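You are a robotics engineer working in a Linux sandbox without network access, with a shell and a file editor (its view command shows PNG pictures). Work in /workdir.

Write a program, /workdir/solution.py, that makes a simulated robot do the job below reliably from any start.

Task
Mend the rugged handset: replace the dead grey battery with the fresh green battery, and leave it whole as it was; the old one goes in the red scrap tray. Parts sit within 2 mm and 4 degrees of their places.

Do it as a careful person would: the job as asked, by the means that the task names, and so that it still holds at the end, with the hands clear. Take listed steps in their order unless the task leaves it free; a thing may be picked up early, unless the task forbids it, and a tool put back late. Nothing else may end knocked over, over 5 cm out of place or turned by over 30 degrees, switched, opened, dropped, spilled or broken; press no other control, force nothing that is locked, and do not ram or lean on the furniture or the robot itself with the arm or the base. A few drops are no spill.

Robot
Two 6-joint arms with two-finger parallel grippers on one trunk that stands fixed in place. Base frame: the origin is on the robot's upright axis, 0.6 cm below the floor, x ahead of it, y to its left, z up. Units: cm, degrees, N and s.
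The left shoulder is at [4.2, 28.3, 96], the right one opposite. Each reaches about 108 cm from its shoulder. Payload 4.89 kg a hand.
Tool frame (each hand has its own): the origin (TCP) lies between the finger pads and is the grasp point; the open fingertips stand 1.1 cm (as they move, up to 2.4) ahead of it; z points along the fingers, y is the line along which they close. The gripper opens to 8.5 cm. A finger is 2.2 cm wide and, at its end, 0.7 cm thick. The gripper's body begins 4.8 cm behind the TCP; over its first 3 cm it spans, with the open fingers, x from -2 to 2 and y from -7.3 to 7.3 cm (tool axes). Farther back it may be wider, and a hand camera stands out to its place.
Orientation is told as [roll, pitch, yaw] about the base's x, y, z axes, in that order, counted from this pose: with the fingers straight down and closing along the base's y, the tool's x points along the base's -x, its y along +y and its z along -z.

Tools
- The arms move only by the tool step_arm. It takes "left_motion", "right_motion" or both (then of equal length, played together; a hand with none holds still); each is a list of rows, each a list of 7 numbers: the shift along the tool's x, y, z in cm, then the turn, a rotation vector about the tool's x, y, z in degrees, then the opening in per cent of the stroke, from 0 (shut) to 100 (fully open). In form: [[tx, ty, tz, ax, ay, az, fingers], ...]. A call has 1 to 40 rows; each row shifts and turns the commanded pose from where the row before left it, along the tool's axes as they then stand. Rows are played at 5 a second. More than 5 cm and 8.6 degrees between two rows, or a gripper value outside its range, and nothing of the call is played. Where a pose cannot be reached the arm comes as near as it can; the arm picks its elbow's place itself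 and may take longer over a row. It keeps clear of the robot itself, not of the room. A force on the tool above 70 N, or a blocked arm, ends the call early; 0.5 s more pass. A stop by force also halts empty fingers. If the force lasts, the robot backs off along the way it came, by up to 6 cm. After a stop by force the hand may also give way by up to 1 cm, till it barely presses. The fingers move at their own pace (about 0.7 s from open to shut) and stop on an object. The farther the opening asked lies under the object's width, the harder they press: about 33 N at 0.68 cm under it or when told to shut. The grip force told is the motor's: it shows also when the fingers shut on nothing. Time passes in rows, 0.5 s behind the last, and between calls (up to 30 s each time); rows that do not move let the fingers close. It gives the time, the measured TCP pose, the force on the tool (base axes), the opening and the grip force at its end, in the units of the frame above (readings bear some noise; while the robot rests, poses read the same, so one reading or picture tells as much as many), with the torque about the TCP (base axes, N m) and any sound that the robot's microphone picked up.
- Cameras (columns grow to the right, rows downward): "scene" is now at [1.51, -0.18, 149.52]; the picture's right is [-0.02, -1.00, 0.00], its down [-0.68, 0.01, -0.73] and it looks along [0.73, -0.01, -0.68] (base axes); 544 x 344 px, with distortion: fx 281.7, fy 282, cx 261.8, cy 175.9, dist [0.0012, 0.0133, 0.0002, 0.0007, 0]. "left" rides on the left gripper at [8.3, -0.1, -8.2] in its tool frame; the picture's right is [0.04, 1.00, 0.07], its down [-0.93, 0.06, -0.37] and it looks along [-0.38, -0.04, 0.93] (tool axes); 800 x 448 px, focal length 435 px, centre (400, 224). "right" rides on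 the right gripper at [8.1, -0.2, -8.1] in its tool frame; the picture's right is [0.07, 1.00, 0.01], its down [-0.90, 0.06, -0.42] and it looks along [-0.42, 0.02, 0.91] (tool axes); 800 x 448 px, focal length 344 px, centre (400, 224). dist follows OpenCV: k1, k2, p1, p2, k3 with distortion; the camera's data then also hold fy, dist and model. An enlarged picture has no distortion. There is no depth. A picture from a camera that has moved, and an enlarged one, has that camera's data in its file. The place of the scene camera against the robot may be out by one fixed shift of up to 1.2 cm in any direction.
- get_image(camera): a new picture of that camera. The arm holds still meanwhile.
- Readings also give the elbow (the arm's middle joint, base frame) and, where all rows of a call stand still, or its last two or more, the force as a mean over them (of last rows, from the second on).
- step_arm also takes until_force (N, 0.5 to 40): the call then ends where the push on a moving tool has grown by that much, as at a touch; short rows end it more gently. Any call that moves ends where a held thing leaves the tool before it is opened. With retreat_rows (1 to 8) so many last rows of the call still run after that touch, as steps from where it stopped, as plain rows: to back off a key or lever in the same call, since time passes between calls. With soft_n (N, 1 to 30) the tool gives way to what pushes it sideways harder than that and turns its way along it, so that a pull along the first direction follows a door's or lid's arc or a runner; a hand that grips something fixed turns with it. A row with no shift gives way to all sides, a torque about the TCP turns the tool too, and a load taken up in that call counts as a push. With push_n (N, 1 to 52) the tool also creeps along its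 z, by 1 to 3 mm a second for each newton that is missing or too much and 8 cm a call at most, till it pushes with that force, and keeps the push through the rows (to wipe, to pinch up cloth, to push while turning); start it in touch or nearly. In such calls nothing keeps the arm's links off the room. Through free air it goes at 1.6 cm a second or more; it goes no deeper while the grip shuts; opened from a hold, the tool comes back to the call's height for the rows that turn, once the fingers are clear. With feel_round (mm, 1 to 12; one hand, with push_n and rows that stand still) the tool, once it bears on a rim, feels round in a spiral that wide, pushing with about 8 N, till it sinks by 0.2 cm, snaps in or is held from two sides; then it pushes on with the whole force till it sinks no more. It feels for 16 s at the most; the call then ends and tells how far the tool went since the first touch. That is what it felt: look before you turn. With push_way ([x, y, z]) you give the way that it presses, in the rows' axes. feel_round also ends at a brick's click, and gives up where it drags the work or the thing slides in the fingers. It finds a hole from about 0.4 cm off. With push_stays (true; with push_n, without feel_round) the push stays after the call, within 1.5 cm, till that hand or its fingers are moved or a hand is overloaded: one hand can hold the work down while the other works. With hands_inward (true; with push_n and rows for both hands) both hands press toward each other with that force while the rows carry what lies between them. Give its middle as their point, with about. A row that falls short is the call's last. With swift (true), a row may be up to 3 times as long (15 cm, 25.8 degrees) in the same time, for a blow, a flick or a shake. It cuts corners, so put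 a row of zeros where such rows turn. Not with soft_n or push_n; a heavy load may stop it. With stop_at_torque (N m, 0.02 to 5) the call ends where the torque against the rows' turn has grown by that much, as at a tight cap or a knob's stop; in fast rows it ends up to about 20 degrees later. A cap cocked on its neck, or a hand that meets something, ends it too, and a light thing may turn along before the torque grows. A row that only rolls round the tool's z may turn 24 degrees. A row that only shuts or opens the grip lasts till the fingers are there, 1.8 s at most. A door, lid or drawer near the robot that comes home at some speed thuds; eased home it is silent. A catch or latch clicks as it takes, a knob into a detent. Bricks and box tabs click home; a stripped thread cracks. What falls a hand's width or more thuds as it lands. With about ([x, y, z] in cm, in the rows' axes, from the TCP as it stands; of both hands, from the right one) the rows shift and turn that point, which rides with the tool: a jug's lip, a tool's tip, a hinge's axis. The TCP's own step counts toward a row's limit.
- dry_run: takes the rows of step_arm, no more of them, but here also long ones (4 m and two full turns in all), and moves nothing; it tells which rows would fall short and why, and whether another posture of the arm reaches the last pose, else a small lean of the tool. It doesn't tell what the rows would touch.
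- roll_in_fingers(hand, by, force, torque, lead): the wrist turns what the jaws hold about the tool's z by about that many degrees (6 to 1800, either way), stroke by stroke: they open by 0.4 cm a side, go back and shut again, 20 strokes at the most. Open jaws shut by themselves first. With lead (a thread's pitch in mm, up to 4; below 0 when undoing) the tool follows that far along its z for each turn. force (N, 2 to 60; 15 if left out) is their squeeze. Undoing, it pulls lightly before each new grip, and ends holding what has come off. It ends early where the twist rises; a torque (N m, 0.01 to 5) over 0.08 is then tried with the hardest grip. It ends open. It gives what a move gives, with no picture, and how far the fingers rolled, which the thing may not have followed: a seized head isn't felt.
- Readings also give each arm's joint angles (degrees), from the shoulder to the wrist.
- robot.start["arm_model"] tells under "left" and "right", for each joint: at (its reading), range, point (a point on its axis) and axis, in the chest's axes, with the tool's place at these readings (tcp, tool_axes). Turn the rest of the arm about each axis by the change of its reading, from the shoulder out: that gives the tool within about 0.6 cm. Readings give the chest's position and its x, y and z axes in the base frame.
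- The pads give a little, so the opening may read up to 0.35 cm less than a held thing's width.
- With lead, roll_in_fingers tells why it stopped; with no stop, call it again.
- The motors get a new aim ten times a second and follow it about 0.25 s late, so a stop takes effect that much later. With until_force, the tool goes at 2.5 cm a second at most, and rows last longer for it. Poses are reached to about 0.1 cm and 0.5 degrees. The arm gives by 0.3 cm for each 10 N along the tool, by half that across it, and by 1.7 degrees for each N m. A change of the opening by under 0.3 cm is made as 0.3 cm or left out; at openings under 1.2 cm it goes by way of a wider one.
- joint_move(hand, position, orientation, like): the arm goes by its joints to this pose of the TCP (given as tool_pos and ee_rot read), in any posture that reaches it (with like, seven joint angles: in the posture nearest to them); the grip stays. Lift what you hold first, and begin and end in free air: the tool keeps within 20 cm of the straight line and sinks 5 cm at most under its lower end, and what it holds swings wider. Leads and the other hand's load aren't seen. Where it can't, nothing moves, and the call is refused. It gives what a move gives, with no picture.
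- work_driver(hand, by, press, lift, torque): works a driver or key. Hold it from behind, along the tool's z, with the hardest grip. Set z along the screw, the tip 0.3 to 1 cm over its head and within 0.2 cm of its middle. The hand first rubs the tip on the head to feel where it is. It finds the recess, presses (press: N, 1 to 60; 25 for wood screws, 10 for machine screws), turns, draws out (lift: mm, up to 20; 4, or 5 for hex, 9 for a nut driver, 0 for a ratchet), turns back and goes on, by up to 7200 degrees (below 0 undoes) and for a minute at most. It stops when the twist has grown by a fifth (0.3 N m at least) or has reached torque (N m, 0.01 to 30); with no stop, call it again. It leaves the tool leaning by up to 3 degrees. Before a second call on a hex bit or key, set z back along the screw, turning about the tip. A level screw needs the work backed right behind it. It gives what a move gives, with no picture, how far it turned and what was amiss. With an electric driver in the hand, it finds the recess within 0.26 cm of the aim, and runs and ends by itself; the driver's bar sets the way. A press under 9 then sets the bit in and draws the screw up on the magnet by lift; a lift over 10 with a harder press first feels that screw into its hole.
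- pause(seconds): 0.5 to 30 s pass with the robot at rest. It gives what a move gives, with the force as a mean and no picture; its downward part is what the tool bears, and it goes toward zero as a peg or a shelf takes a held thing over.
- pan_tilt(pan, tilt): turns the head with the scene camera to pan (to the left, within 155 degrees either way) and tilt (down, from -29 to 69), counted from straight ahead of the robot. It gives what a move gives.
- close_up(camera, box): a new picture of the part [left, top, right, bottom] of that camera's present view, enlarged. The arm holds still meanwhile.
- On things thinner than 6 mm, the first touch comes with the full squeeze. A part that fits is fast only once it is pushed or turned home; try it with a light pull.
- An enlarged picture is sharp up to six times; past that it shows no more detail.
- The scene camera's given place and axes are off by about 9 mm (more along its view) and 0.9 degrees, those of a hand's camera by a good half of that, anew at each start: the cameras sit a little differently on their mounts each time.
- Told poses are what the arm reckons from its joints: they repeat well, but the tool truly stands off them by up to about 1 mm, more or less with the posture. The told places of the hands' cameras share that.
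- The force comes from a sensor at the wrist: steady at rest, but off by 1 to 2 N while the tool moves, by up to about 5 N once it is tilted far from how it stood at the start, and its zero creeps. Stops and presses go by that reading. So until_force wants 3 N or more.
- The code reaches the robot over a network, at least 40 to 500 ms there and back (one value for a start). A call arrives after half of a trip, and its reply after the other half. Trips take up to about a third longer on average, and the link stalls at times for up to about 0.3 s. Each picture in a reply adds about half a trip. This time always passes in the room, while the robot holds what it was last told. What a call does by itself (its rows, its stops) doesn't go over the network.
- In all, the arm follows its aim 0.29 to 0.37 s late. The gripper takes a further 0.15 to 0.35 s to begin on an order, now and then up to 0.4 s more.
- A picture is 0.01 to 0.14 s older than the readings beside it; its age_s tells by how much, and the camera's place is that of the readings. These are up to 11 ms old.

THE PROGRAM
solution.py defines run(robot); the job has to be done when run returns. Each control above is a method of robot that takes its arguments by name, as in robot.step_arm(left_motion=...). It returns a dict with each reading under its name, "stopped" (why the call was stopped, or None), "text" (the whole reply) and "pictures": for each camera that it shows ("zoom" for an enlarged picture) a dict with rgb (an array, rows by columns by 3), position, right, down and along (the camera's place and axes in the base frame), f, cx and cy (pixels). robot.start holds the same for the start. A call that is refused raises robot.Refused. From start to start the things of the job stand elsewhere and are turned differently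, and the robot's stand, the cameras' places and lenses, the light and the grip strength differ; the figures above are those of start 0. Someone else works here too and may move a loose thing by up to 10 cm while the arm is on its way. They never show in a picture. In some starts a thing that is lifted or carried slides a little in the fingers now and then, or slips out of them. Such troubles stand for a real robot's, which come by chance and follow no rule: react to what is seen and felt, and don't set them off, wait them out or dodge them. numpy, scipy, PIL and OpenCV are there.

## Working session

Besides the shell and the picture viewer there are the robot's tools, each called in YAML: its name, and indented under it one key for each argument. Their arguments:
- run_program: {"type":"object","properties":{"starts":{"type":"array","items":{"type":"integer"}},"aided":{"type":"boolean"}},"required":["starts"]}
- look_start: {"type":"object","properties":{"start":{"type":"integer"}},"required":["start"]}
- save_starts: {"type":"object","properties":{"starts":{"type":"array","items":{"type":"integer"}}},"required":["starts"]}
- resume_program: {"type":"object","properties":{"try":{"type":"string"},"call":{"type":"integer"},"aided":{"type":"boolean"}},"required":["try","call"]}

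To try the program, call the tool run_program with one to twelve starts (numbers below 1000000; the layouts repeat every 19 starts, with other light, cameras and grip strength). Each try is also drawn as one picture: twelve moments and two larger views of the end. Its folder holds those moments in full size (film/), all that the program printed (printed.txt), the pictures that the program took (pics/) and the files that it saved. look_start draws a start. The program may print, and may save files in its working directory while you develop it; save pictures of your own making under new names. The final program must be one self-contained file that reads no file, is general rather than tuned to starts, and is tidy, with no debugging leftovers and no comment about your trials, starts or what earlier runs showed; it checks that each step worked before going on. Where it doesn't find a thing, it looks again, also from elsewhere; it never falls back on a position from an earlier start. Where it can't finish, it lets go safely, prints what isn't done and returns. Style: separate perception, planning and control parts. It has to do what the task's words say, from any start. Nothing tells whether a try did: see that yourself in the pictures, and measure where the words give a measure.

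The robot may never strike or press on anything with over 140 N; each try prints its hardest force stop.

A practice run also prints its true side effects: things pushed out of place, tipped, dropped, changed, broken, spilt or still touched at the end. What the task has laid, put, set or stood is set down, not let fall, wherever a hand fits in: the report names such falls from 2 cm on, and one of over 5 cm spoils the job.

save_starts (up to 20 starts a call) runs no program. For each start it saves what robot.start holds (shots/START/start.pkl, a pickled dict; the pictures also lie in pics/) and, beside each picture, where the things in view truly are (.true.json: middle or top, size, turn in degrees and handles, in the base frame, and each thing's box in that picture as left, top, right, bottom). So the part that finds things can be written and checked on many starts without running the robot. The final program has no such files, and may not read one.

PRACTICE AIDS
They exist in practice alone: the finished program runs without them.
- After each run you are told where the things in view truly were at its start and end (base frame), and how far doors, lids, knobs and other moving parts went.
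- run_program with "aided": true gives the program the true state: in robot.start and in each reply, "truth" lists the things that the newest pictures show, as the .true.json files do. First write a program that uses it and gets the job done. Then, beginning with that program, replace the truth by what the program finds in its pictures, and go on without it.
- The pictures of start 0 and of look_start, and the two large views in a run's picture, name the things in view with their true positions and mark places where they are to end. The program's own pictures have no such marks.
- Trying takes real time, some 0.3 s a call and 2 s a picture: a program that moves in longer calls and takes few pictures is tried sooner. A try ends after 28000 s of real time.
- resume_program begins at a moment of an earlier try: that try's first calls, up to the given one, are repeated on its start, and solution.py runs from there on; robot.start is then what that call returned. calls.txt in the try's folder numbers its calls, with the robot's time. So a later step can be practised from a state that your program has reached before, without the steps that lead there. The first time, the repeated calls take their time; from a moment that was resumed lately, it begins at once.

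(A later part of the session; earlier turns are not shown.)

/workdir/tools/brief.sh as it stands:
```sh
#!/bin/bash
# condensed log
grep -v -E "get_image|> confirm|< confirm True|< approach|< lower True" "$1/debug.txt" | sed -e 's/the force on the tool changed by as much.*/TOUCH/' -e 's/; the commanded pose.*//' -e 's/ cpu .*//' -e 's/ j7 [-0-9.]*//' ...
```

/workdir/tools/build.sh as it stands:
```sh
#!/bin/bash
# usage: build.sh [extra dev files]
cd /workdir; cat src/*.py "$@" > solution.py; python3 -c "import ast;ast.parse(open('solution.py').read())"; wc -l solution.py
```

```bash
cd /workdir && awk 'length>100' src/*.py; tools/build.sh dev/trace.py; rm -rf tmp/src_v9; cp -r src tmp/src_v9; df -h /workdir | tail -1; du -sh runs
```

```text
1736 solution.py
/dev/vda        252G  9.8G   72G  13% /
7.7G	runs
```

run_program:
  starts: [418,419,420,421,422,423,424,425,426,427,428,429]

```text
start 418: the program ran to its end; ended at 193 s after 121 calls; force stops 0; side effects: none; picture: runs/042_start418/film.png
truly, at the start (base frame, cm): fresh green battery middle [71.6, 4.0, 75.0], turned 88.0 degrees; yellow battery cover middle [84.3, 9.4, 78.1], turned -76.0 degrees; cell tray top [86.3, -7.8, 75.0], turned -82.0 degrees; red scrap tray middle [86.3, -7.8, 75.9], turned -82.0 degrees; blue lead middle [68.1, 40.2, 74.8]
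truly, at the end (base frame, cm): fresh green battery middle [84.1, 10.5, 78.0], turned -76.0 degrees; yellow battery cover middle [84.3, 9.4, 78.1], turned -76.0 degrees; dead grey battery middle [86.4, -7.8, 75.4], turned -83.0 degrees; cell tray top [86.3, -7.8, 75.0], turned -82.0 degrees
Done: the handset is whole with the fresh battery, and the dead one is in the tray.
calls 121 time 192.8

start 419: the program ran to its end; ended at 186 s after 120 calls; force stops 0; side effects: none; picture: runs/042_start419/film.png
truly, at the start (base frame, cm): fresh green battery middle [40.3, 14.3, 74.5], turned -176.0 degrees; yellow battery cover middle [56.1, 9.5, 77.8], turned -77.0 degrees; cell tray top [59.7, -8.2, 74.4], turned -88.0 degrees; leaflet middle [75.8, 21.1, 87.0], turned -81.0 degrees; red scrap tray middle [59.7, -8.2, 75.3], turned -88.0 degrees; blue plug middle [54.4, 45.8, 74.7], turned -81.0 degrees; blue plug middle [54.0, 47.5, 74.7], turned -60.0 degrees; blue lead middle [42.5, 47.4, 74.2]; white plug middle [48.4, 59.3, 74.5], turned -97.0 degrees; white plug middle [51.6, 64.0, 74.5], turned -68.0 degrees; white lead middle [39.5, 60.4, 74.2]
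truly, at the end (base frame, cm): fresh green battery middle [55.9, 10.6, 77.6], turned -77.0 degrees; yellow battery cover middle [56.1, 9.5, 77.8], turned -77.0 degrees; dead grey battery middle [59.5, -8.2, 74.9], turned -88.0 degrees; cell tray top [59.7, -8.2, 74.4], turned -88.0 degrees
Done: the handset is whole with the fresh battery, and the dead one is in the tray.
calls 120 time 186.4

start 420: the program ran to its end; ended at 261 s after 155 calls; force stops 0; side effects: none; picture: runs/042_start420/film.png
truly, at the start (base frame, cm): fresh green battery middle [44.9, 18.3, 75.0], turned -116.0 degrees; yellow battery cover middle [41.9, -4.0, 78.5], turned -90.0 degrees; cell tray top [38.4, -24.4, 74.9], turned -84.0 degrees; leaflet middle [66.6, -6.3, 87.1], turned -83.0 degrees; blue plug middle [43.0, 31.3, 75.1], turned -110.0 degrees; blue plug middle [49.3, 40.8, 75.1], turned -51.0 degrees; blue lead middle [35.1, 34.9, 74.7]; white plug middle [42.3, 44.0, 75.0], turned -158.0 degrees
truly, at the end (base frame, cm): fresh green battery middle [41.9, -2.7, 78.4], turned -90.0 degrees; yellow battery cover middle [41.9, -4.0, 78.5], turned -90.0 degrees; dead grey battery middle [38.4, -24.4, 75.4], turned -84.0 degrees; cell tray top [38.4, -24.4, 74.9], turned -84.0 degrees
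Setback: stopped in row 8 (left hand): the held thing left the tool; the commanded pose is now the measured one
Setback: stopped in row 5 (left hand): the held thing left the tool; the commanded pose is now the measured one
Done: the handset is whole with the fresh battery, and the dead one is in the tray.
calls 155 time 261.0

start 421: the program ran to its end; ended at 202 s after 118 calls; force stops 0; side effects: none; picture: runs/042_start421/film.png
truly, at the start (base frame, cm): fresh green battery middle [89.5, 9.2, 74.2], turned 26.0 degrees; yellow battery cover middle [73.1, -0.3, 77.7], turned -148.0 degrees; cell tray top [56.0, -9.5, 74.1], turned -162.0 degrees; red scrap tray middle [56.0, -9.5, 75.0], turned -162.0 degrees; leaflet middle [88.0, -24.5, 87.2], turned -151.0 degrees
truly, at the end (base frame, cm): fresh green battery middle [74.2, 0.4, 77.6], turned -148.0 degrees; yellow battery cover middle [73.1, -0.3, 77.7], turned -148.0 degrees; dead grey battery middle [56.1, -9.3, 74.6], turned -162.0 degrees; cell tray top [56.0, -9.5, 74.1], turned -162.0 degrees
Done: the handset is whole with the fresh battery, and the dead one is in the tray.
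calls 118 time 202.0

start 422: the program ran to its end; ended at 218 s after 139 calls; force stops 0; side effects: none; picture: runs/042_start422/film.png
truly, at the start (base frame, cm): fresh green battery middle [51.6, -1.1, 75.1], turned 29.0 degrees; yellow battery cover middle [42.4, 5.1, 78.4], turned -89.0 degrees; cell tray top [40.4, -16.4, 75.0], turned -94.0 degrees; leaflet middle [70.6, 10.6, 88.5], turned -95.0 degrees; blue plug middle [52.5, 37.4, 75.3], turned -122.0 degrees; blue plug middle [43.7, 44.7, 75.3], turned -89.0 degrees; white plug middle [48.3, 52.4, 75.2], turned -89.0 degrees; white plug middle [48.3, 57.2, 75.2], turned -89.0 degrees; blue lead middle [37.4, 39.3, 74.9]; red scrap tray middle [40.4, -16.4, 75.9], turned -94.0 degrees
truly, at the end (base frame, cm): fresh green battery middle [42.5, 6.3, 78.3], turned -89.0 degrees; yellow battery cover middle [42.4, 5.1, 78.4], turned -89.0 degrees; dead grey battery middle [40.5, -16.4, 75.5], turned -93.0 degrees; cell tray top [40.4, -16.4, 75.0], turned -94.0 degrees
Done: the handset is whole with the fresh battery, and the dead one is in the tray.
calls 139 time 218.1

start 423: the program ran to its end; ended at 197 s after 120 calls; force stops 0; side effects: none; picture: runs/042_start423/film.png
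truly, at the start (base frame, cm): fresh green battery middle [63.5, 18.7, 74.8], turned 125.0 degrees; yellow battery cover middle [64.8, 1.8, 78.3], turned -104.0 degrees; cell tray top [56.5, -17.8, 74.7], turned -93.0 degrees; red scrap tray middle [56.5, -17.8, 75.5], turned -93.0 degrees; blue lead middle [70.6, 43.5, 74.6]; blue plug middle [75.5, 36.0, 74.9], turned -98.0 degrees; white lead middle [69.9, 51.0, 74.5]; white plug middle [80.0, 44.8, 74.8], turned -80.0 degrees; white plug middle [78.1, 50.0, 74.8], turned -156.0 degrees; blue plug middle [84.8, 39.4, 74.9], turned -83.0 degrees; leaflet middle [89.6, 0.2, 87.9], turned -99.0 degrees
truly, at the end (base frame, cm): fresh green battery middle [65.0, 3.0, 78.2], turned -104.0 degrees; yellow battery cover middle [64.8, 1.8, 78.3], turned -104.0 degrees; dead grey battery middle [56.4, -17.9, 75.2], turned -92.0 degrees; cell tray top [56.5, -17.8, 74.7], turned -93.0 degrees
Done: the handset is whole with the fresh battery, and the dead one is in the tray.
calls 120 time 196.8

start 424: the program ran to its end; ended at 190 s after 120 calls; force stops 0; side effects: none; picture: runs/042_start424/film.png
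truly, at the start (base frame, cm): fresh green battery middle [67.9, 17.8, 73.6], turned 15.0 degrees; yellow battery cover middle [64.2, 1.5, 77.0], turned -84.0 degrees; cell tray top [66.1, -17.3, 73.5], turned -70.0 degrees; blue plug middle [64.2, 37.7, 73.8], turned -148.0 degrees; blue lead middle [56.0, 40.3, 73.5]; leaflet middle [86.5, 9.1, 85.5], turned -75.0 degrees; blue plug middle [68.7, 40.5, 73.8], turned -101.0 degrees; red scrap tray middle [66.1, -17.3, 74.4], turned -70.0 degrees; white lead middle [51.5, 45.2, 73.4]; white plug middle [63.1, 47.0, 73.6], turned -99.0 degrees; white plug middle [57.9, 53.4, 73.6], turned -57.0 degrees
truly, at the end (base frame, cm): fresh green battery middle [64.1, 2.7, 76.9], turned -84.0 degrees; yellow battery cover middle [64.2, 1.5, 77.0], turned -84.0 degrees; dead grey battery middle [66.0, -17.2, 74.0], turned -70.0 degrees; cell tray top [66.1, -17.3, 73.5], turned -70.0 degrees
Done: the handset is whole with the fresh battery, and the dead one is in the tray.
calls 120 time 189.8

start 425: the program ran to its end; ended at 211 s after 119 calls; force stops 0; side effects: none; picture: runs/042_start425/film.png
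truly, at the start (base frame, cm): fresh green battery middle [36.0, -17.3, 75.2], turned 87.0 degrees; yellow battery cover middle [44.5, -7.2, 78.5], turned -89.0 degrees; cell tray top [40.8, -26.6, 75.1], turned -79.0 degrees; leaflet middle [68.5, -4.3, 87.5], turned -77.0 degrees; red scrap tray middle [40.8, -26.6, 76.0], turned -79.0 degrees; blue plug middle [54.2, 26.9, 75.4], turned -123.0 degrees; blue plug middle [54.5, 31.5, 75.4], turned -106.0 degrees; blue lead middle [42.5, 31.9, 74.9]
truly, at the end (base frame, cm): fresh green battery middle [44.5, -5.9, 78.4], turned -88.0 degrees; yellow battery cover middle [44.5, -7.2, 78.5], turned -88.0 degrees; dead grey battery middle [40.8, -26.6, 75.6], turned -79.0 degrees; cell tray top [40.8, -26.6, 75.1], turned -79.0 degrees
Done: the handset is whole with the fresh battery, and the dead one is in the tray.
calls 119 time 211.1

start 426: the program ran to its end; ended at 192 s after 118 calls; force stops 0; side effects: none; picture: runs/042_start426/film.png
truly, at the start (base frame, cm): fresh green battery middle [33.1, 14.3, 75.3], turned -74.0 degrees; yellow battery cover middle [49.3, 7.4, 78.6], turned -80.0 degrees; cell tray top [49.9, -14.4, 75.2], turned -91.0 degrees; red scrap tray middle [49.9, -14.4, 76.1], turned -91.0 degrees; blue plug middle [54.1, 44.2, 75.5], turned -51.0 degrees; leaflet middle [71.0, 7.5, 87.2], turned -96.0 degrees; blue plug middle [46.6, 48.6, 75.5], turned -133.0 degrees; blue lead middle [40.4, 41.9, 75.0]; white plug middle [45.3, 57.6, 75.3], turned -85.0 degrees; white plug middle [41.4, 59.5, 75.3], turned -62.0 degrees; white lead middle [34.5, 52.9, 75.0]
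truly, at the end (base frame, cm): fresh green battery middle [49.2, 8.6, 78.4], turned -80.0 degrees; yellow battery cover middle [49.3, 7.4, 78.6], turned -80.0 degrees; dead grey battery middle [49.9, -14.4, 75.7], turned -91.0 degrees; cell tray top [49.9, -14.4, 75.2], turned -91.0 degrees
Done: the handset is whole with the fresh battery, and the dead one is in the tray.
calls 118 time 192.3

start 427: the program ran to its end; ended at 190 s after 117 calls; force stops 0; side effects: none; picture: runs/042_start427/film.png
truly, at the start (base frame, cm): fresh green battery middle [46.0, 15.9, 75.4], turned 161.0 degrees; yellow battery cover middle [56.2, -10.3, 78.7], turned -97.0 degrees; cell tray top [53.6, -29.3, 75.3], turned -78.0 degrees; red scrap tray middle [53.6, -29.3, 76.2], turned -78.0 degrees; blue lead middle [54.5, 23.5, 75.2]; blue plug middle [66.7, 24.5, 75.6], turned -97.0 degrees; blue plug middle [66.1, 26.0, 75.6], turned -98.0 degrees; white lead middle [61.9, 34.1, 75.2]; leaflet middle [76.8, -7.9, 88.1], turned -90.0 degrees; white plug middle [72.5, 34.7, 75.5], turned -64.0 degrees; white plug middle [70.7, 40.7, 75.5], turned -30.0 degrees
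truly, at the end (base frame, cm): fresh green battery middle [56.3, -9.2, 78.5], turned -97.0 degrees; yellow battery cover middle [56.2, -10.3, 78.7], turned -97.0 degrees; dead grey battery middle [53.6, -29.2, 75.8], turned -78.0 degrees; cell tray top [53.6, -29.3, 75.3], turned -78.0 degrees
Done: the handset is whole with the fresh battery, and the dead one is in the tray.
calls 117 time 189.5

start 428: the program ran to its end; ended at 194 s after 119 calls; force stops 0; side effects: none; picture: runs/042_start428/film.png
truly, at the start (base frame, cm): fresh green battery middle [53.5, 26.1, 74.4], turned -59.0 degrees; yellow battery cover middle [58.3, -4.3, 77.6], turned -86.0 degrees; cell tray top [58.5, -25.2, 74.3], turned -71.0 degrees; blue plug middle [59.8, 28.2, 74.6], turned -116.0 degrees; red scrap tray middle [58.5, -25.2, 75.2], turned -71.0 degrees; blue plug middle [61.7, 36.6, 74.6], turned -86.0 degrees; white plug middle [61.6, 38.9, 74.5], turned -100.0 degrees; blue lead middle [48.8, 33.6, 74.2]; leaflet middle [79.4, 3.1, 88.3], turned -84.0 degrees; white lead middle [49.6, 40.1, 74.2]; white plug middle [55.2, 49.5, 74.5], turned -24.0 degrees
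truly, at the end (base frame, cm): fresh green battery middle [58.2, -3.1, 77.5], turned -86.0 degrees; yellow battery cover middle [58.3, -4.3, 77.6], turned -86.0 degrees; dead grey battery middle [58.6, -25.5, 74.8], turned -72.0 degrees; cell tray top [58.5, -25.2, 74.3], turned -71.0 degrees
Done: the handset is whole with the fresh battery, and the dead one is in the tray.
calls 119 time 194.1

start 429: the program ran to its end; ended at 200 s after 118 calls; force stops 0; side effects: none; picture: runs/042_start429/film.png
truly, at the start (base frame, cm): fresh green battery middle [76.3, 6.2, 75.4], turned 94.0 degrees; yellow battery cover middle [62.2, 6.0, 78.9], turned -131.0 degrees; cell tray top [49.6, -6.2, 75.3], turned -137.0 degrees; red scrap tray middle [49.6, -6.2, 76.2], turned -137.0 degrees; blue lead middle [77.2, 37.4, 75.1]; leaflet middle [88.1, -8.4, 89.0], turned -129.0 degrees; blue plug middle [85.4, 28.4, 75.6], turned -95.0 degrees; blue plug middle [87.5, 35.0, 75.6], turned 178.0 degrees
truly, at the end (base frame, cm): fresh green battery middle [63.0, 7.0, 78.8], turned -131.0 degrees; yellow battery cover middle [62.2, 6.0, 78.9], turned -131.0 degrees; dead grey battery middle [49.5, -6.3, 75.8], turned -137.0 degrees; cell tray top [49.6, -6.2, 75.3], turned -137.0 degrees
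Done: the handset is whole with the fresh battery, and the dead one is in the tray.
calls 118 time 200.2
```

run_program:
  starts: [430,431,432,433,434,435,436,437,438,439,440,441]

```text
start 430: the program ran to its end; ended at 251 s after 136 calls; force stops 0; side effects: none; picture: runs/043_start430/film.png
truly, at the start (base frame, cm): fresh green battery middle [51.1, 16.2, 74.8], turned -17.0 degrees; yellow battery cover middle [65.2, 3.4, 78.1], turned -75.0 degrees; cell tray top [66.4, -17.8, 74.7], turned -81.0 degrees; blue lead middle [49.6, 33.6, 74.5]; blue plug middle [58.9, 34.8, 75.0], turned -30.0 degrees; red scrap tray middle [66.4, -17.8, 75.6], turned -81.0 degrees; blue plug middle [60.9, 41.9, 75.0], turned -88.0 degrees; white lead middle [49.9, 47.8, 74.5]; white plug middle [61.8, 50.8, 74.8], turned -31.0 degrees; white plug middle [55.6, 55.2, 74.8], turned -85.0 degrees; leaflet middle [86.9, 16.0, 87.2], turned -84.0 degrees
truly, at the end (base frame, cm): fresh green battery middle [64.9, 4.5, 78.0], turned -76.0 degrees; yellow battery cover middle [65.2, 3.4, 78.1], turned -75.0 degrees; dead grey battery middle [66.5, -17.8, 75.2], turned -81.0 degrees; cell tray top [66.4, -17.8, 74.7], turned -81.0 degrees
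Setback: stopped in row 10 (right hand): the held thing left the tool; the commanded pose is now the measured one
Done: the handset is whole with the fresh battery, and the dead one is in the tray.
calls 136 time 250.7

start 431: the program ran to its end; ended at 195 s after 118 calls; force stops 0; side effects: none; picture: runs/043_start431/film.png
truly, at the start (base frame, cm): fresh green battery middle [64.5, -11.4, 74.2], turned 63.0 degrees; yellow battery cover middle [57.5, -3.9, 77.5], turned -100.0 degrees; cell tray top [50.7, -23.4, 74.1], turned -110.0 degrees; red scrap tray middle [50.7, -23.4, 74.9], turned -110.0 degrees; blue lead middle [61.8, 29.7, 73.9]; blue plug middle [70.9, 28.5, 74.3], turned -42.0 degrees; leaflet middle [80.9, -7.6, 87.0], turned -99.0 degrees; blue plug middle [75.5, 35.4, 74.3], turned -80.0 degrees; white plug middle [71.7, 41.5, 74.2], turned -100.0 degrees; white lead middle [61.3, 45.7, 73.9]
truly, at the end (base frame, cm): fresh green battery middle [57.6, -2.8, 77.3], turned -100.0 degrees; yellow battery cover middle [57.5, -3.9, 77.5], turned -100.0 degrees; dead grey battery middle [50.6, -23.5, 74.5], turned -111.0 degrees; cell tray top [50.7, -23.4, 74.1], turned -110.0 degrees
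Done: the handset is whole with the fresh battery, and the dead one is in the tray.
calls 118 time 194.8

start 432: the program ran to its end; ended at 184 s after 118 calls; force stops 0; side effects: none; picture: runs/043_start432/film.png
truly, at the start (base frame, cm): fresh green battery middle [67.8, 11.6, 74.8], turned -93.0 degrees; yellow battery cover middle [61.7, -1.4, 78.2], turned -146.0 degrees; cell tray top [45.9, -11.1, 74.7], turned -139.0 degrees; leaflet middle [78.3, -23.1, 88.6], turned -150.0 degrees; red scrap tray middle [45.9, -11.1, 75.6], turned -139.0 degrees; blue lead middle [92.6, 27.9, 74.6]; blue plug middle [91.5, 12.7, 75.0], turned -175.0 degrees; blue plug middle [99.3, 21.4, 75.0], turned 155.0 degrees
truly, at the end (base frame, cm): fresh green battery middle [62.8, -0.7, 78.0], turned -146.0 degrees; yellow battery cover middle [61.7, -1.4, 78.2], turned -146.0 degrees; dead grey battery middle [45.9, -11.1, 75.2], turned -139.0 degrees; cell tray top [45.9, -11.1, 74.7], turned -139.0 degrees
Done: the handset is whole with the fresh battery, and the dead one is in the tray.
calls 118 time 183.8

start 433: the program ran to its end; ended at 214 s after 120 calls; force stops 0; side effects: none; picture: runs/043_start433/film.png
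truly, at the start (base frame, cm): fresh green battery middle [52.5, 6.0, 73.7], turned 70.0 degrees; yellow battery cover middle [45.0, -11.6, 77.3], turned -95.0 degrees; cell tray top [40.2, -29.3, 73.6], turned -101.0 degrees; red scrap tray middle [40.2, -29.3, 74.5], turned -101.0 degrees; blue plug middle [57.0, 24.4, 73.9], turned -142.0 degrees; blue lead middle [46.8, 26.0, 73.4]; leaflet middle [68.7, -17.1, 86.8], turned -90.0 degrees; blue plug middle [58.6, 31.0, 73.9], turned -64.0 degrees; white plug middle [49.4, 34.4, 73.7], turned -116.0 degrees; white plug middle [53.8, 41.4, 73.7], turned -97.0 degrees
truly, at the end (base frame, cm): fresh green battery middle [45.1, -10.3, 77.1], turned -95.0 degrees; yellow battery cover middle [45.0, -11.6, 77.3], turned -95.0 degrees; dead grey battery middle [40.1, -29.4, 74.1], turned -101.0 degrees; cell tray top [40.2, -29.3, 73.6], turned -101.0 degrees
Done: the handset is whole with the fresh battery, and the dead one is in the tray.
calls 120 time 213.5

start 434: the program ran to its end; ended at 213 s after 120 calls; force stops 0; side effects: none; picture: runs/043_start434/film.png
truly, at the start (base frame, cm): fresh green battery middle [48.8, 39.2, 73.5], turned -55.0 degrees; yellow battery cover middle [51.2, 19.3, 76.7], turned -79.0 degrees; cell tray top [54.4, -1.4, 73.4], turned -68.0 degrees; red scrap tray middle [54.4, -1.4, 74.3], turned -68.0 degrees; blue lead middle [41.6, 55.3, 73.2]; blue plug middle [52.1, 54.1, 73.7], turned -77.0 degrees; blue plug middle [55.2, 56.5, 73.7], turned -104.0 degrees; white plug middle [43.7, 63.7, 73.5], turned -107.0 degrees; leaflet middle [74.0, 24.9, 87.1], turned -94.0 degrees; white lead middle [35.5, 70.1, 73.2]; white plug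 middle [48.1, 75.2, 73.5], turned -87.0 degrees
truly, at the end (base frame, cm): fresh green battery middle [51.0, 20.4, 76.6], turned -79.0 degrees; yellow battery cover middle [51.2, 19.3, 76.7], turned -79.0 degrees; dead grey battery middle [54.4, -1.4, 73.9], turned -69.0 degrees; cell tray top [54.4, -1.4, 73.4], turned -68.0 degrees
Done: the handset is whole with the fresh battery, and the dead one is in the tray.
calls 120 time 213.2

start 435: the program ran to its end; ended at 200 s after 119 calls; force stops 0; side effects: none; picture: runs/043_start435/film.png
truly, at the start (base frame, cm): fresh green battery middle [71.6, 19.6, 75.0], turned -171.0 degrees; yellow battery cover middle [57.3, -4.1, 78.6], turned -129.0 degrees; cell tray top [42.4, -17.8, 74.9], turned -117.0 degrees; leaflet middle [81.8, -14.1, 87.4], turned -130.0 degrees; blue lead middle [75.4, 28.3, 74.7]; red scrap tray middle [42.4, -17.8, 75.7], turned -117.0 degrees; blue plug middle [83.5, 25.4, 75.1], turned -152.0 degrees; blue plug middle [84.9, 16.1, 75.1], turned -137.0 degrees
truly, at the end (base frame, cm): fresh green battery middle [58.1, -3.1, 78.5], turned -128.0 degrees; yellow battery cover middle [57.3, -4.1, 78.6], turned -129.0 degrees; dead grey battery middle [42.3, -17.9, 75.4], turned -117.0 degrees; cell tray top [42.4, -17.8, 74.9], turned -117.0 degrees
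Done: the handset is whole with the fresh battery, and the dead one is in the tray.
calls 119 time 200.2

start 436: the program ran to its end; ended at 193 s after 119 calls; force stops 0; side effects: none; picture: runs/043_start436/film.png
truly, at the start (base frame, cm): fresh green battery middle [59.0, 7.8, 74.5], turned 83.0 degrees; yellow battery cover middle [73.2, 9.8, 78.0], turned -93.0 degrees; cell tray top [70.4, -8.7, 74.4], turned -91.0 degrees; red scrap tray middle [70.4, -8.7, 75.2], turned -91.0 degrees; blue lead middle [66.5, 44.9, 74.2]
truly, at the end (base frame, cm): fresh green battery middle [73.3, 11.1, 77.9], turned -93.0 degrees; yellow battery cover middle [73.2, 9.8, 78.0], turned -93.0 degrees; dead grey battery middle [70.3, -8.8, 74.9], turned -90.0 degrees; cell tray top [70.4, -8.7, 74.4], turned -91.0 degrees
Done: the handset is whole with the fresh battery, and the dead one is in the tray.
calls 119 time 193.1

start 437: the program ran to its end; ended at 198 s after 120 calls; force stops 0; side effects: none; picture: runs/043_start437/film.png
truly, at the start (base frame, cm): fresh green battery middle [71.6, 4.0, 75.0], turned 88.0 degrees; yellow battery cover middle [84.3, 9.4, 78.1], turned -76.0 degrees; cell tray top [86.3, -7.8, 75.0], turned -82.0 degrees; blue lead middle [68.1, 40.2, 74.8]
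truly, at the end (base frame, cm): fresh green battery middle [84.1, 10.5, 78.0], turned -76.0 degrees; yellow battery cover middle [84.3, 9.4, 78.1], turned -76.0 degrees; dead grey battery middle [86.3, -7.7, 75.4], turned -82.0 degrees; cell tray top [86.3, -7.8, 75.0], turned -82.0 degrees
Done: the handset is whole with the fresh battery, and the dead one is in the tray.
calls 120 time 198.3

start 438: the program ran to its end; ended at 186 s after 119 calls; force stops 0; side effects: none; picture: runs/043_start438/film.png
truly, at the start (base frame, cm): fresh green battery middle [40.3, 14.3, 74.5], turned -176.0 degrees; yellow battery cover middle [56.1, 9.5, 77.8], turned -77.0 degrees; cell tray top [59.7, -8.2, 74.4], turned -88.0 degrees; red scrap tray middle [59.7, -8.2, 75.3], turned -88.0 degrees; leaflet middle [75.8, 21.1, 87.0], turned -81.0 degrees; blue plug middle [54.4, 45.8, 74.7], turned -81.0 degrees; blue plug middle [54.0, 47.5, 74.7], turned -60.0 degrees; blue lead middle [42.5, 47.4, 74.2]; white plug middle [48.4, 59.3, 74.5], turned -97.0 degrees; white plug middle [51.6, 64.0, 74.5], turned -68.0 degrees
truly, at the end (base frame, cm): fresh green battery middle [55.8, 10.6, 77.7], turned -77.0 degrees; yellow battery cover middle [56.1, 9.5, 77.8], turned -77.0 degrees; dead grey battery middle [59.9, -8.2, 74.9], turned -89.0 degrees; cell tray top [59.7, -8.2, 74.4], turned -88.0 degrees
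Done: the handset is whole with the fresh battery, and the dead one is in the tray.
calls 119 time 186.2

start 439: the program ran to its end; ended at 350 s after 196 calls; force stops 0; side effects: none; picture: runs/043_start439/film.png
truly, at the start (base frame, cm): fresh green battery middle [44.9, 18.3, 75.0], turned -116.0 degrees; yellow battery cover middle [41.9, -4.0, 78.5], turned -90.0 degrees; cell tray top [38.4, -24.4, 74.9], turned -84.0 degrees; blue plug middle [49.3, 40.8, 75.1], turned -51.0 degrees; blue plug middle [43.0, 31.3, 75.1], turned -110.0 degrees; white plug middle [42.3, 44.0, 75.0], turned -158.0 degrees; white plug middle [48.2, 51.1, 75.0], turned -93.0 degrees; leaflet middle [66.6, -6.3, 87.1], turned -83.0 degrees; blue lead middle [35.1, 34.9, 74.7]
truly, at the end (base frame, cm): fresh green battery middle [41.8, -2.7, 78.3], turned -90.0 degrees; yellow battery cover middle [41.9, -4.0, 78.5], turned -90.0 degrees; dead grey battery middle [38.6, -24.1, 75.4], turned -80.0 degrees; cell tray top [38.6, -24.1, 74.9], turned -79.0 degrees
Setback: stopped in row 7 (left hand): the held thing left the tool; the commanded pose is now the measured one
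Setback: stopped in row 10 (left hand): the held thing left the tool; the commanded pose is now the measured one
Setback: the fingers did not get down beside the dead battery
Setback: the fingers did not get down beside the dead battery
Setback: the dead battery had to be pushed clear
Setback: the fingers did not close on the dead battery
Done: the handset is whole with the fresh battery, and the dead one is in the tray.
calls 196 time 350.0

start 440: the program ran to its end; ended at 223 s after 119 calls; force stops 0; side effects: none; picture: runs/043_start440/film.png
truly, at the start (base frame, cm): fresh green battery middle [89.5, 9.2, 74.2], turned 26.0 degrees; yellow battery cover middle [73.1, -0.3, 77.7], turned -148.0 degrees; cell tray top [56.0, -9.5, 74.1], turned -162.0 degrees; red scrap tray middle [56.0, -9.5, 75.0], turned -162.0 degrees; leaflet middle [88.0, -24.5, 87.2], turned -151.0 degrees
truly, at the end (base frame, cm): fresh green battery middle [74.1, 0.4, 77.6], turned -148.0 degrees; yellow battery cover middle [73.1, -0.3, 77.7], turned -148.0 degrees; dead grey battery middle [56.1, -9.3, 74.6], turned -162.0 degrees; cell tray top [56.0, -9.5, 74.1], turned -162.0 degrees
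Done: the handset is whole with the fresh battery, and the dead one is in the tray.
calls 119 time 222.9

start 441: the program ran to its end; ended at 203 s after 124 calls; force stops 0; side effects: none; picture: runs/043_start441/film.png
truly, at the start (base frame, cm): fresh green battery middle [51.6, -1.1, 75.1], turned 29.0 degrees; yellow battery cover middle [42.4, 5.1, 78.4], turned -89.0 degrees; cell tray top [40.4, -16.4, 75.0], turned -94.0 degrees; leaflet middle [70.6, 10.6, 88.5], turned -95.0 degrees; blue plug middle [52.5, 37.4, 75.3], turned -122.0 degrees; red scrap tray middle [40.4, -16.4, 75.9], turned -94.0 degrees; blue plug middle [43.7, 44.7, 75.3], turned -89.0 degrees; white plug middle [48.3, 52.4, 75.2], turned -89.0 degrees
truly, at the end (base frame, cm): fresh green battery middle [42.5, 6.3, 78.3], turned -90.0 degrees; yellow battery cover middle [42.4, 5.1, 78.4], turned -90.0 degrees; dead grey battery middle [40.4, -16.3, 75.5], turned -94.0 degrees; cell tray top [40.4, -16.4, 75.0], turned -94.0 degrees
Done: the handset is whole with the fresh battery, and the dead one is in the tray.
calls 124 time 203.3
```

```bash
cd /workdir && python3 tools/stats.py 042 | cut -c1-150; python3 tools/stats.py 043 | cut -c1-150
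```

```text
418 c92 cH88 cS89 d75 dH90 f75 fH87 F -1 22 7
419 c96 cH94 cS89 d97 dH91 f97 fH91 F -1 22 4
420 c95 cH95 cS95 d98 dH93 f92 fH91 fW78 F -1 20 2 HOLD dead battery [-0.03 0. -0.53] [ 0.06 0.29 -0.03] SLID slip:fresh search:fresh slip:fresh searc
421 c97 cH92 cS96 d99 dH91 f99 fH90 F -1 14 4
422 c96 cH92 cS94 d98 dH91 f76 fH89 F -1 26 6
423 c96 cH94 cS89 d98 dH89 f100 fH88 F -1 23 8 HOLD cover [-0.03 -0.01 -0.3 ] [ 0.07 -0.49 -0.37] SLID
424 c94 cH89 cS89 d98 dH86 f95 fH86 F -1 23 7
425 c91 cH89 cS88 d83 dH89 f79 fH88 F -1 20 6 HOLD cover [ 0.01 0.07 -0.73] [-0.07 0.51 -0.71] SLID HOLD dead battery [-0.04 0.06 -0.6 ] [-0.03 0.24 -
426 c94 cH92 cS93 d98 dH92 f96 fH85 F -1 15 6
427 c96 cH91 cS89 d95 dH87 f91 fH89 F -1 12 4
428 c95 cH89 cS89 d92 dH86 f88 fH86 F -1 18 3
429 c94 cH91 cS95 d98 dH90 f94 fH86 F -0 16 6 HOLD cover [ 0. 0.01 -0.25] [ 0.02 -0.17 0.07] SLID HOLD fresh battery [-0.03 -0.01 -0.49] [-0.05 0.38 0
430 c95 cH93 cS89 d96 dH92 dW86 f84 fH90 F -1 15 5 slip:dead search:dead HOLD fresh battery [ 0.03 -0.01 -0.3 ] [-0.04 0.53 -0.17] SLID
431 c94 cH88 cS89 d96 dH90 f97 fH88 F -1 15 5
432 c93 cH90 cS91 d84 dH90 f79 fH92 F -1 14 4
433 c95 cH90 cS93 d95 dH95 f92 fH87 F -1 23 6 HOLD dead battery [-0.1 0.02 -0.3 ] [-0.02 0.21 0.08] SLID HOLD cover [-0. -0.04 -0.38] [-0.04 -0.46 0.0
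434 c95 cH94 cS94 d98 dH89 f99 fH88 F -1 27 7
435 c94 cH92 cS97 d98 dH89 f95 fH91 F -1 20 8 HOLD cover [-0.04 -0.03 -0.56] [-0.68 -1.05 0.11] SLID HOLD dead battery [-0.09 -0.03 -0.28] [ 0.09 -0.3
436 c96 cH88 cS88 d95 dH92 f97 fH94 F -1 18 2
437 c93 cH90 cS89 d89 dH89 f92 fH81 F -1 21 7
438 c95 cH84 cS89 d98 dH89 f98 fH81 F -2 18 6
439 c94 cH92 cS94 d76 dH92 dW76 f95 fH91 F -1 23 40 slip:dead search:dead slip:dead search:dead the fingers did not get down beside the dead  the fing
440 c94 cH91 cS87 d87 dH89 f91 fH86 F -1 17 3
441 c89 cH90 cS93 d95 dH92 f83 fH88 F -1 25 7 moved:cover
```

```bash
cd /workdir && tools/brief.sh runs/043_start439 > tmp/b.txt; n=$(grep -n "left the tool" tmp/b.txt | tail -1 | cut -d: -f1); tail -n +$n tmp/b.txt | grep -v -E "^> (survey|remove|scrap|recover|approach)" | head -84 | grep -E "fit|take|PRINT|push|feel|w [0-4]\.|recover" | cut -c1-135; echo; tools/brief.sh runs/042_start422 | grep -E "^> (insert|lower|take|lay_aside)|lower False" | cut -c1-100
```

```text
PRINT Setback: stopped in row 10 (left hand): the held thing left the tool
   #72 131.2 l 6  [38.82, -20.8, 89.13] [-0.4, 0.3, 95.7] F [-0.5, 0.1, 0.6] w 0.0
  fit <[ 38.39 -16.17  75.84] h-54.9 t14.2> support 0.76 of 35
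  fit <[ 38.37 -16.16  75.85] h-54.8 t14.6> support 0.80 of 1
  fit <[ 38.35 -16.15  75.81] h-55.0 t14.3> support 0.81 of 1
> take dead battery Grasp(<[0.98 0.   1.44] h90.0 t152.0> w6.27 3)
   #85 158.5 l 4 feel [38.98, -16.73, 79.49] [-12.3, -19.0, -140.8] F [1.0, 2.1, 1.9] w 7.32 stopped in row 4 (left hand): TOUCH
PRINT Setback: the fingers did not get down beside the dead battery
  fit <[ 38.35 -16.16  75.75] h-55.0 t14.8> support 0.78 of 4
  fit <[ 38.36 -16.2   75.8 ] h-54.8 t15.0> support 0.98 of 1
> take dead battery Grasp(<[0.87 0.   2.42] h-90.0 t152.0> w6.27 3)
   #91 170.2 l 3 feel [40.46, -15.62, 79.0] [12.8, 19.0, 39.2] F [1.7, 1.8, 1.9] w 7.36
   #92 172.0 l 16 feel [40.37, -15.54, 78.75] [12.9, 18.6, 39.3] F [1.2, 3.3, 1.2] w 7.36 stopped in row 6 (left hand): TOUCH
PRINT Setback: the fingers did not get down beside the dead battery
  < plan_push (<[ 32.37 -16.39  77.29] h0.0 t180.0>, <[ 36.77 -16.38  77.29] h0.0 t180.0>)
> push_clear dead battery <[ 32.37 -16.39  77.29] h0.0 t180.0> <[ 36.77 -16.38  77.29] h0.0 t180.0>
   #94 176.9 l 2  [44.48, -14.56, 85.66] [12.8, 18.6, 39.3] F [1.0, 1.7, -1.1] w 0.0
   #95 184.0 l 31  [32.42, -16.33, 84.34] [-0.1, 0.1, -180.0] F [-0.4, 0.2, 0.0] w 0.0
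   #96 188.3 l 18 feel [32.44, -16.39, 77.29] [-0.1, -0.4, -179.9] F [-0.5, 1.0, 0.6] w 0.0
   #97 190.7 l 9 feel [35.7, -16.38, 77.28] [-0.1, 0.1, -179.9] F [-0.5, 0.6, 0.2] w 0.0 stopped in row 9 (left hand): TOUCH
   #98 192.5 l 6  [34.19, -16.29, 85.29] [-0.1, 0.1, -179.9] F [0.0, 0.1, 0.5] w 0.0
  fit <[ 39.2  -16.42  75.77] h-72.7 t13.8> support 0.78 of 38
PRINT Setback: the dead battery had to be pushed clear
  fit <[ 39.21 -16.39  75.84] h-72.7 t14.8> support 0.85 of 1
  fit <[ 39.2  -16.37  75.8 ] h-72.7 t13.8> support 0.95 of 1
> take dead battery Grasp(<[0.   0.   1.77] h90.0 t180.0> w6.27 3)
   #112 226.7 l 3 feel [39.23, -17.15, 78.92] [-13.1, 4.1, -163.8] F [-0.7, 0.2, 1.2] w 7.36
   #113 230.2 l 16 feel [39.23, -16.76, 77.33] [-12.8, 4.2, -163.7] F [-0.8, 1.9, 2.0] w 7.32 stopped in row 15 (left hand): TOUCH
   #115 237.1 l 2  [39.35, -18.37, 78.65] [-10.8, 3.9, -164.4] F [5.0, -40.0, 10.8] w 3.08
PRINT Setback: the fingers did not close on the dead battery
  fit <[ 38.01 -15.7   75.84] h-94.8 t17.8> support 0.79 of 4
  fit <[ 38.06 -15.73  75.85] h-94.7 t18.1> support 0.93 of 1
  fit <[ 38.06 -15.76  75.87] h-94.6 t17.6> support 0.76 of 4
> take dead battery Grasp(<[-1.49  0.    1.71] h0.0 t165.0> w4.18 3)
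   #125 255.6 l 3 feel [37.95, -17.44, 78.92] [-0.3, -2.3, 85.4] F [0.1, 1.2, 0.3] w 5.2
   #126 259.2 l 15 feel [37.97, -17.39, 76.86] [-0.4, -2.9, 85.4] F [-0.5, 0.4, 0.9] w 5.2
   #128 262.3 l 2  [37.92, -17.27, 77.55] [0.2, -2.4, 84.9] F [0.1, 0.7, -0.1] w 4.2
   #129 264.9 l 10  [38.0, -17.3, 79.22] [0.2, -2.4, 84.9] F [-0.5, 0.9, -0.5] w 4.2
   #130 266.9 l 6  [38.96, -25.23, 80.65] [-0.2, 14.8, 96.4] F [0.1, -0.1, 0.4] w 4.2

> take cover Grasp(<[0.  0.  1.5] h0.0 t180.0> w5.53 4)
> lay_aside
> lower <[31.44  5.43 75.27] h-89.1 t0.0> 0.400
> take dead battery Grasp(<[0.   0.   1.88] h0.0 t180.0> w3.95 4)
> lower <[ 40.42 -16.34  75.5 ] h-93.2 t0.0> 0.500
> take fresh battery Grasp(<[0.   0.   1.88] h180.0 t180.0> w3.95 3)
> lay_aside
> lower <[49.22 20.7  75.15] h45.9 t0.0> 0.400
> take fresh battery Grasp(<[0.   0.   1.88] h0.0 t180.0> w3.95 4)
> insert <[42.43  6.26 78.32] h-89.2 t0.0> 0.150
> lower <[42.43  6.26 78.32] h-89.2 t0.0> 0.150
> take cover Grasp(<[0.  0.  1.5] h0.0 t180.0> w5.53 4)
> insert <[42.45  5.1  78.44] h-89.1 t0.0> 0.280
> lower <[42.45  5.1  78.44] h-89.1 t0.0> 0.280
```

```bash
cd /workdir && tools/build.sh && md5sum solution.py && cp solution.py tmp/final_v9.py && grep -c "" solution.py && tail -14 solution.py && grep -n -E "dbg|debug|truth|FUZZ|open\(" solution.py
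```

```text
1659 solution.py
c5dec24873a05c2615013cd9c54c0d33  solution.py
1659
                arm.park()
        except self.setbacks as setback:
            print(f"The hand did not get all the way back: {setback}")


def run(robot):
    job = Job(robot)
    try:
        job.work()
        print("Done: the handset is whole with the fresh battery, and the dead one is in the tray.")
    except Exception as reason:
        undone = "; ".join(name for name in job.steps if name not in job.done)
        print(f"Stopped: {reason}. Not done: {undone}.")
    job.leave()
```

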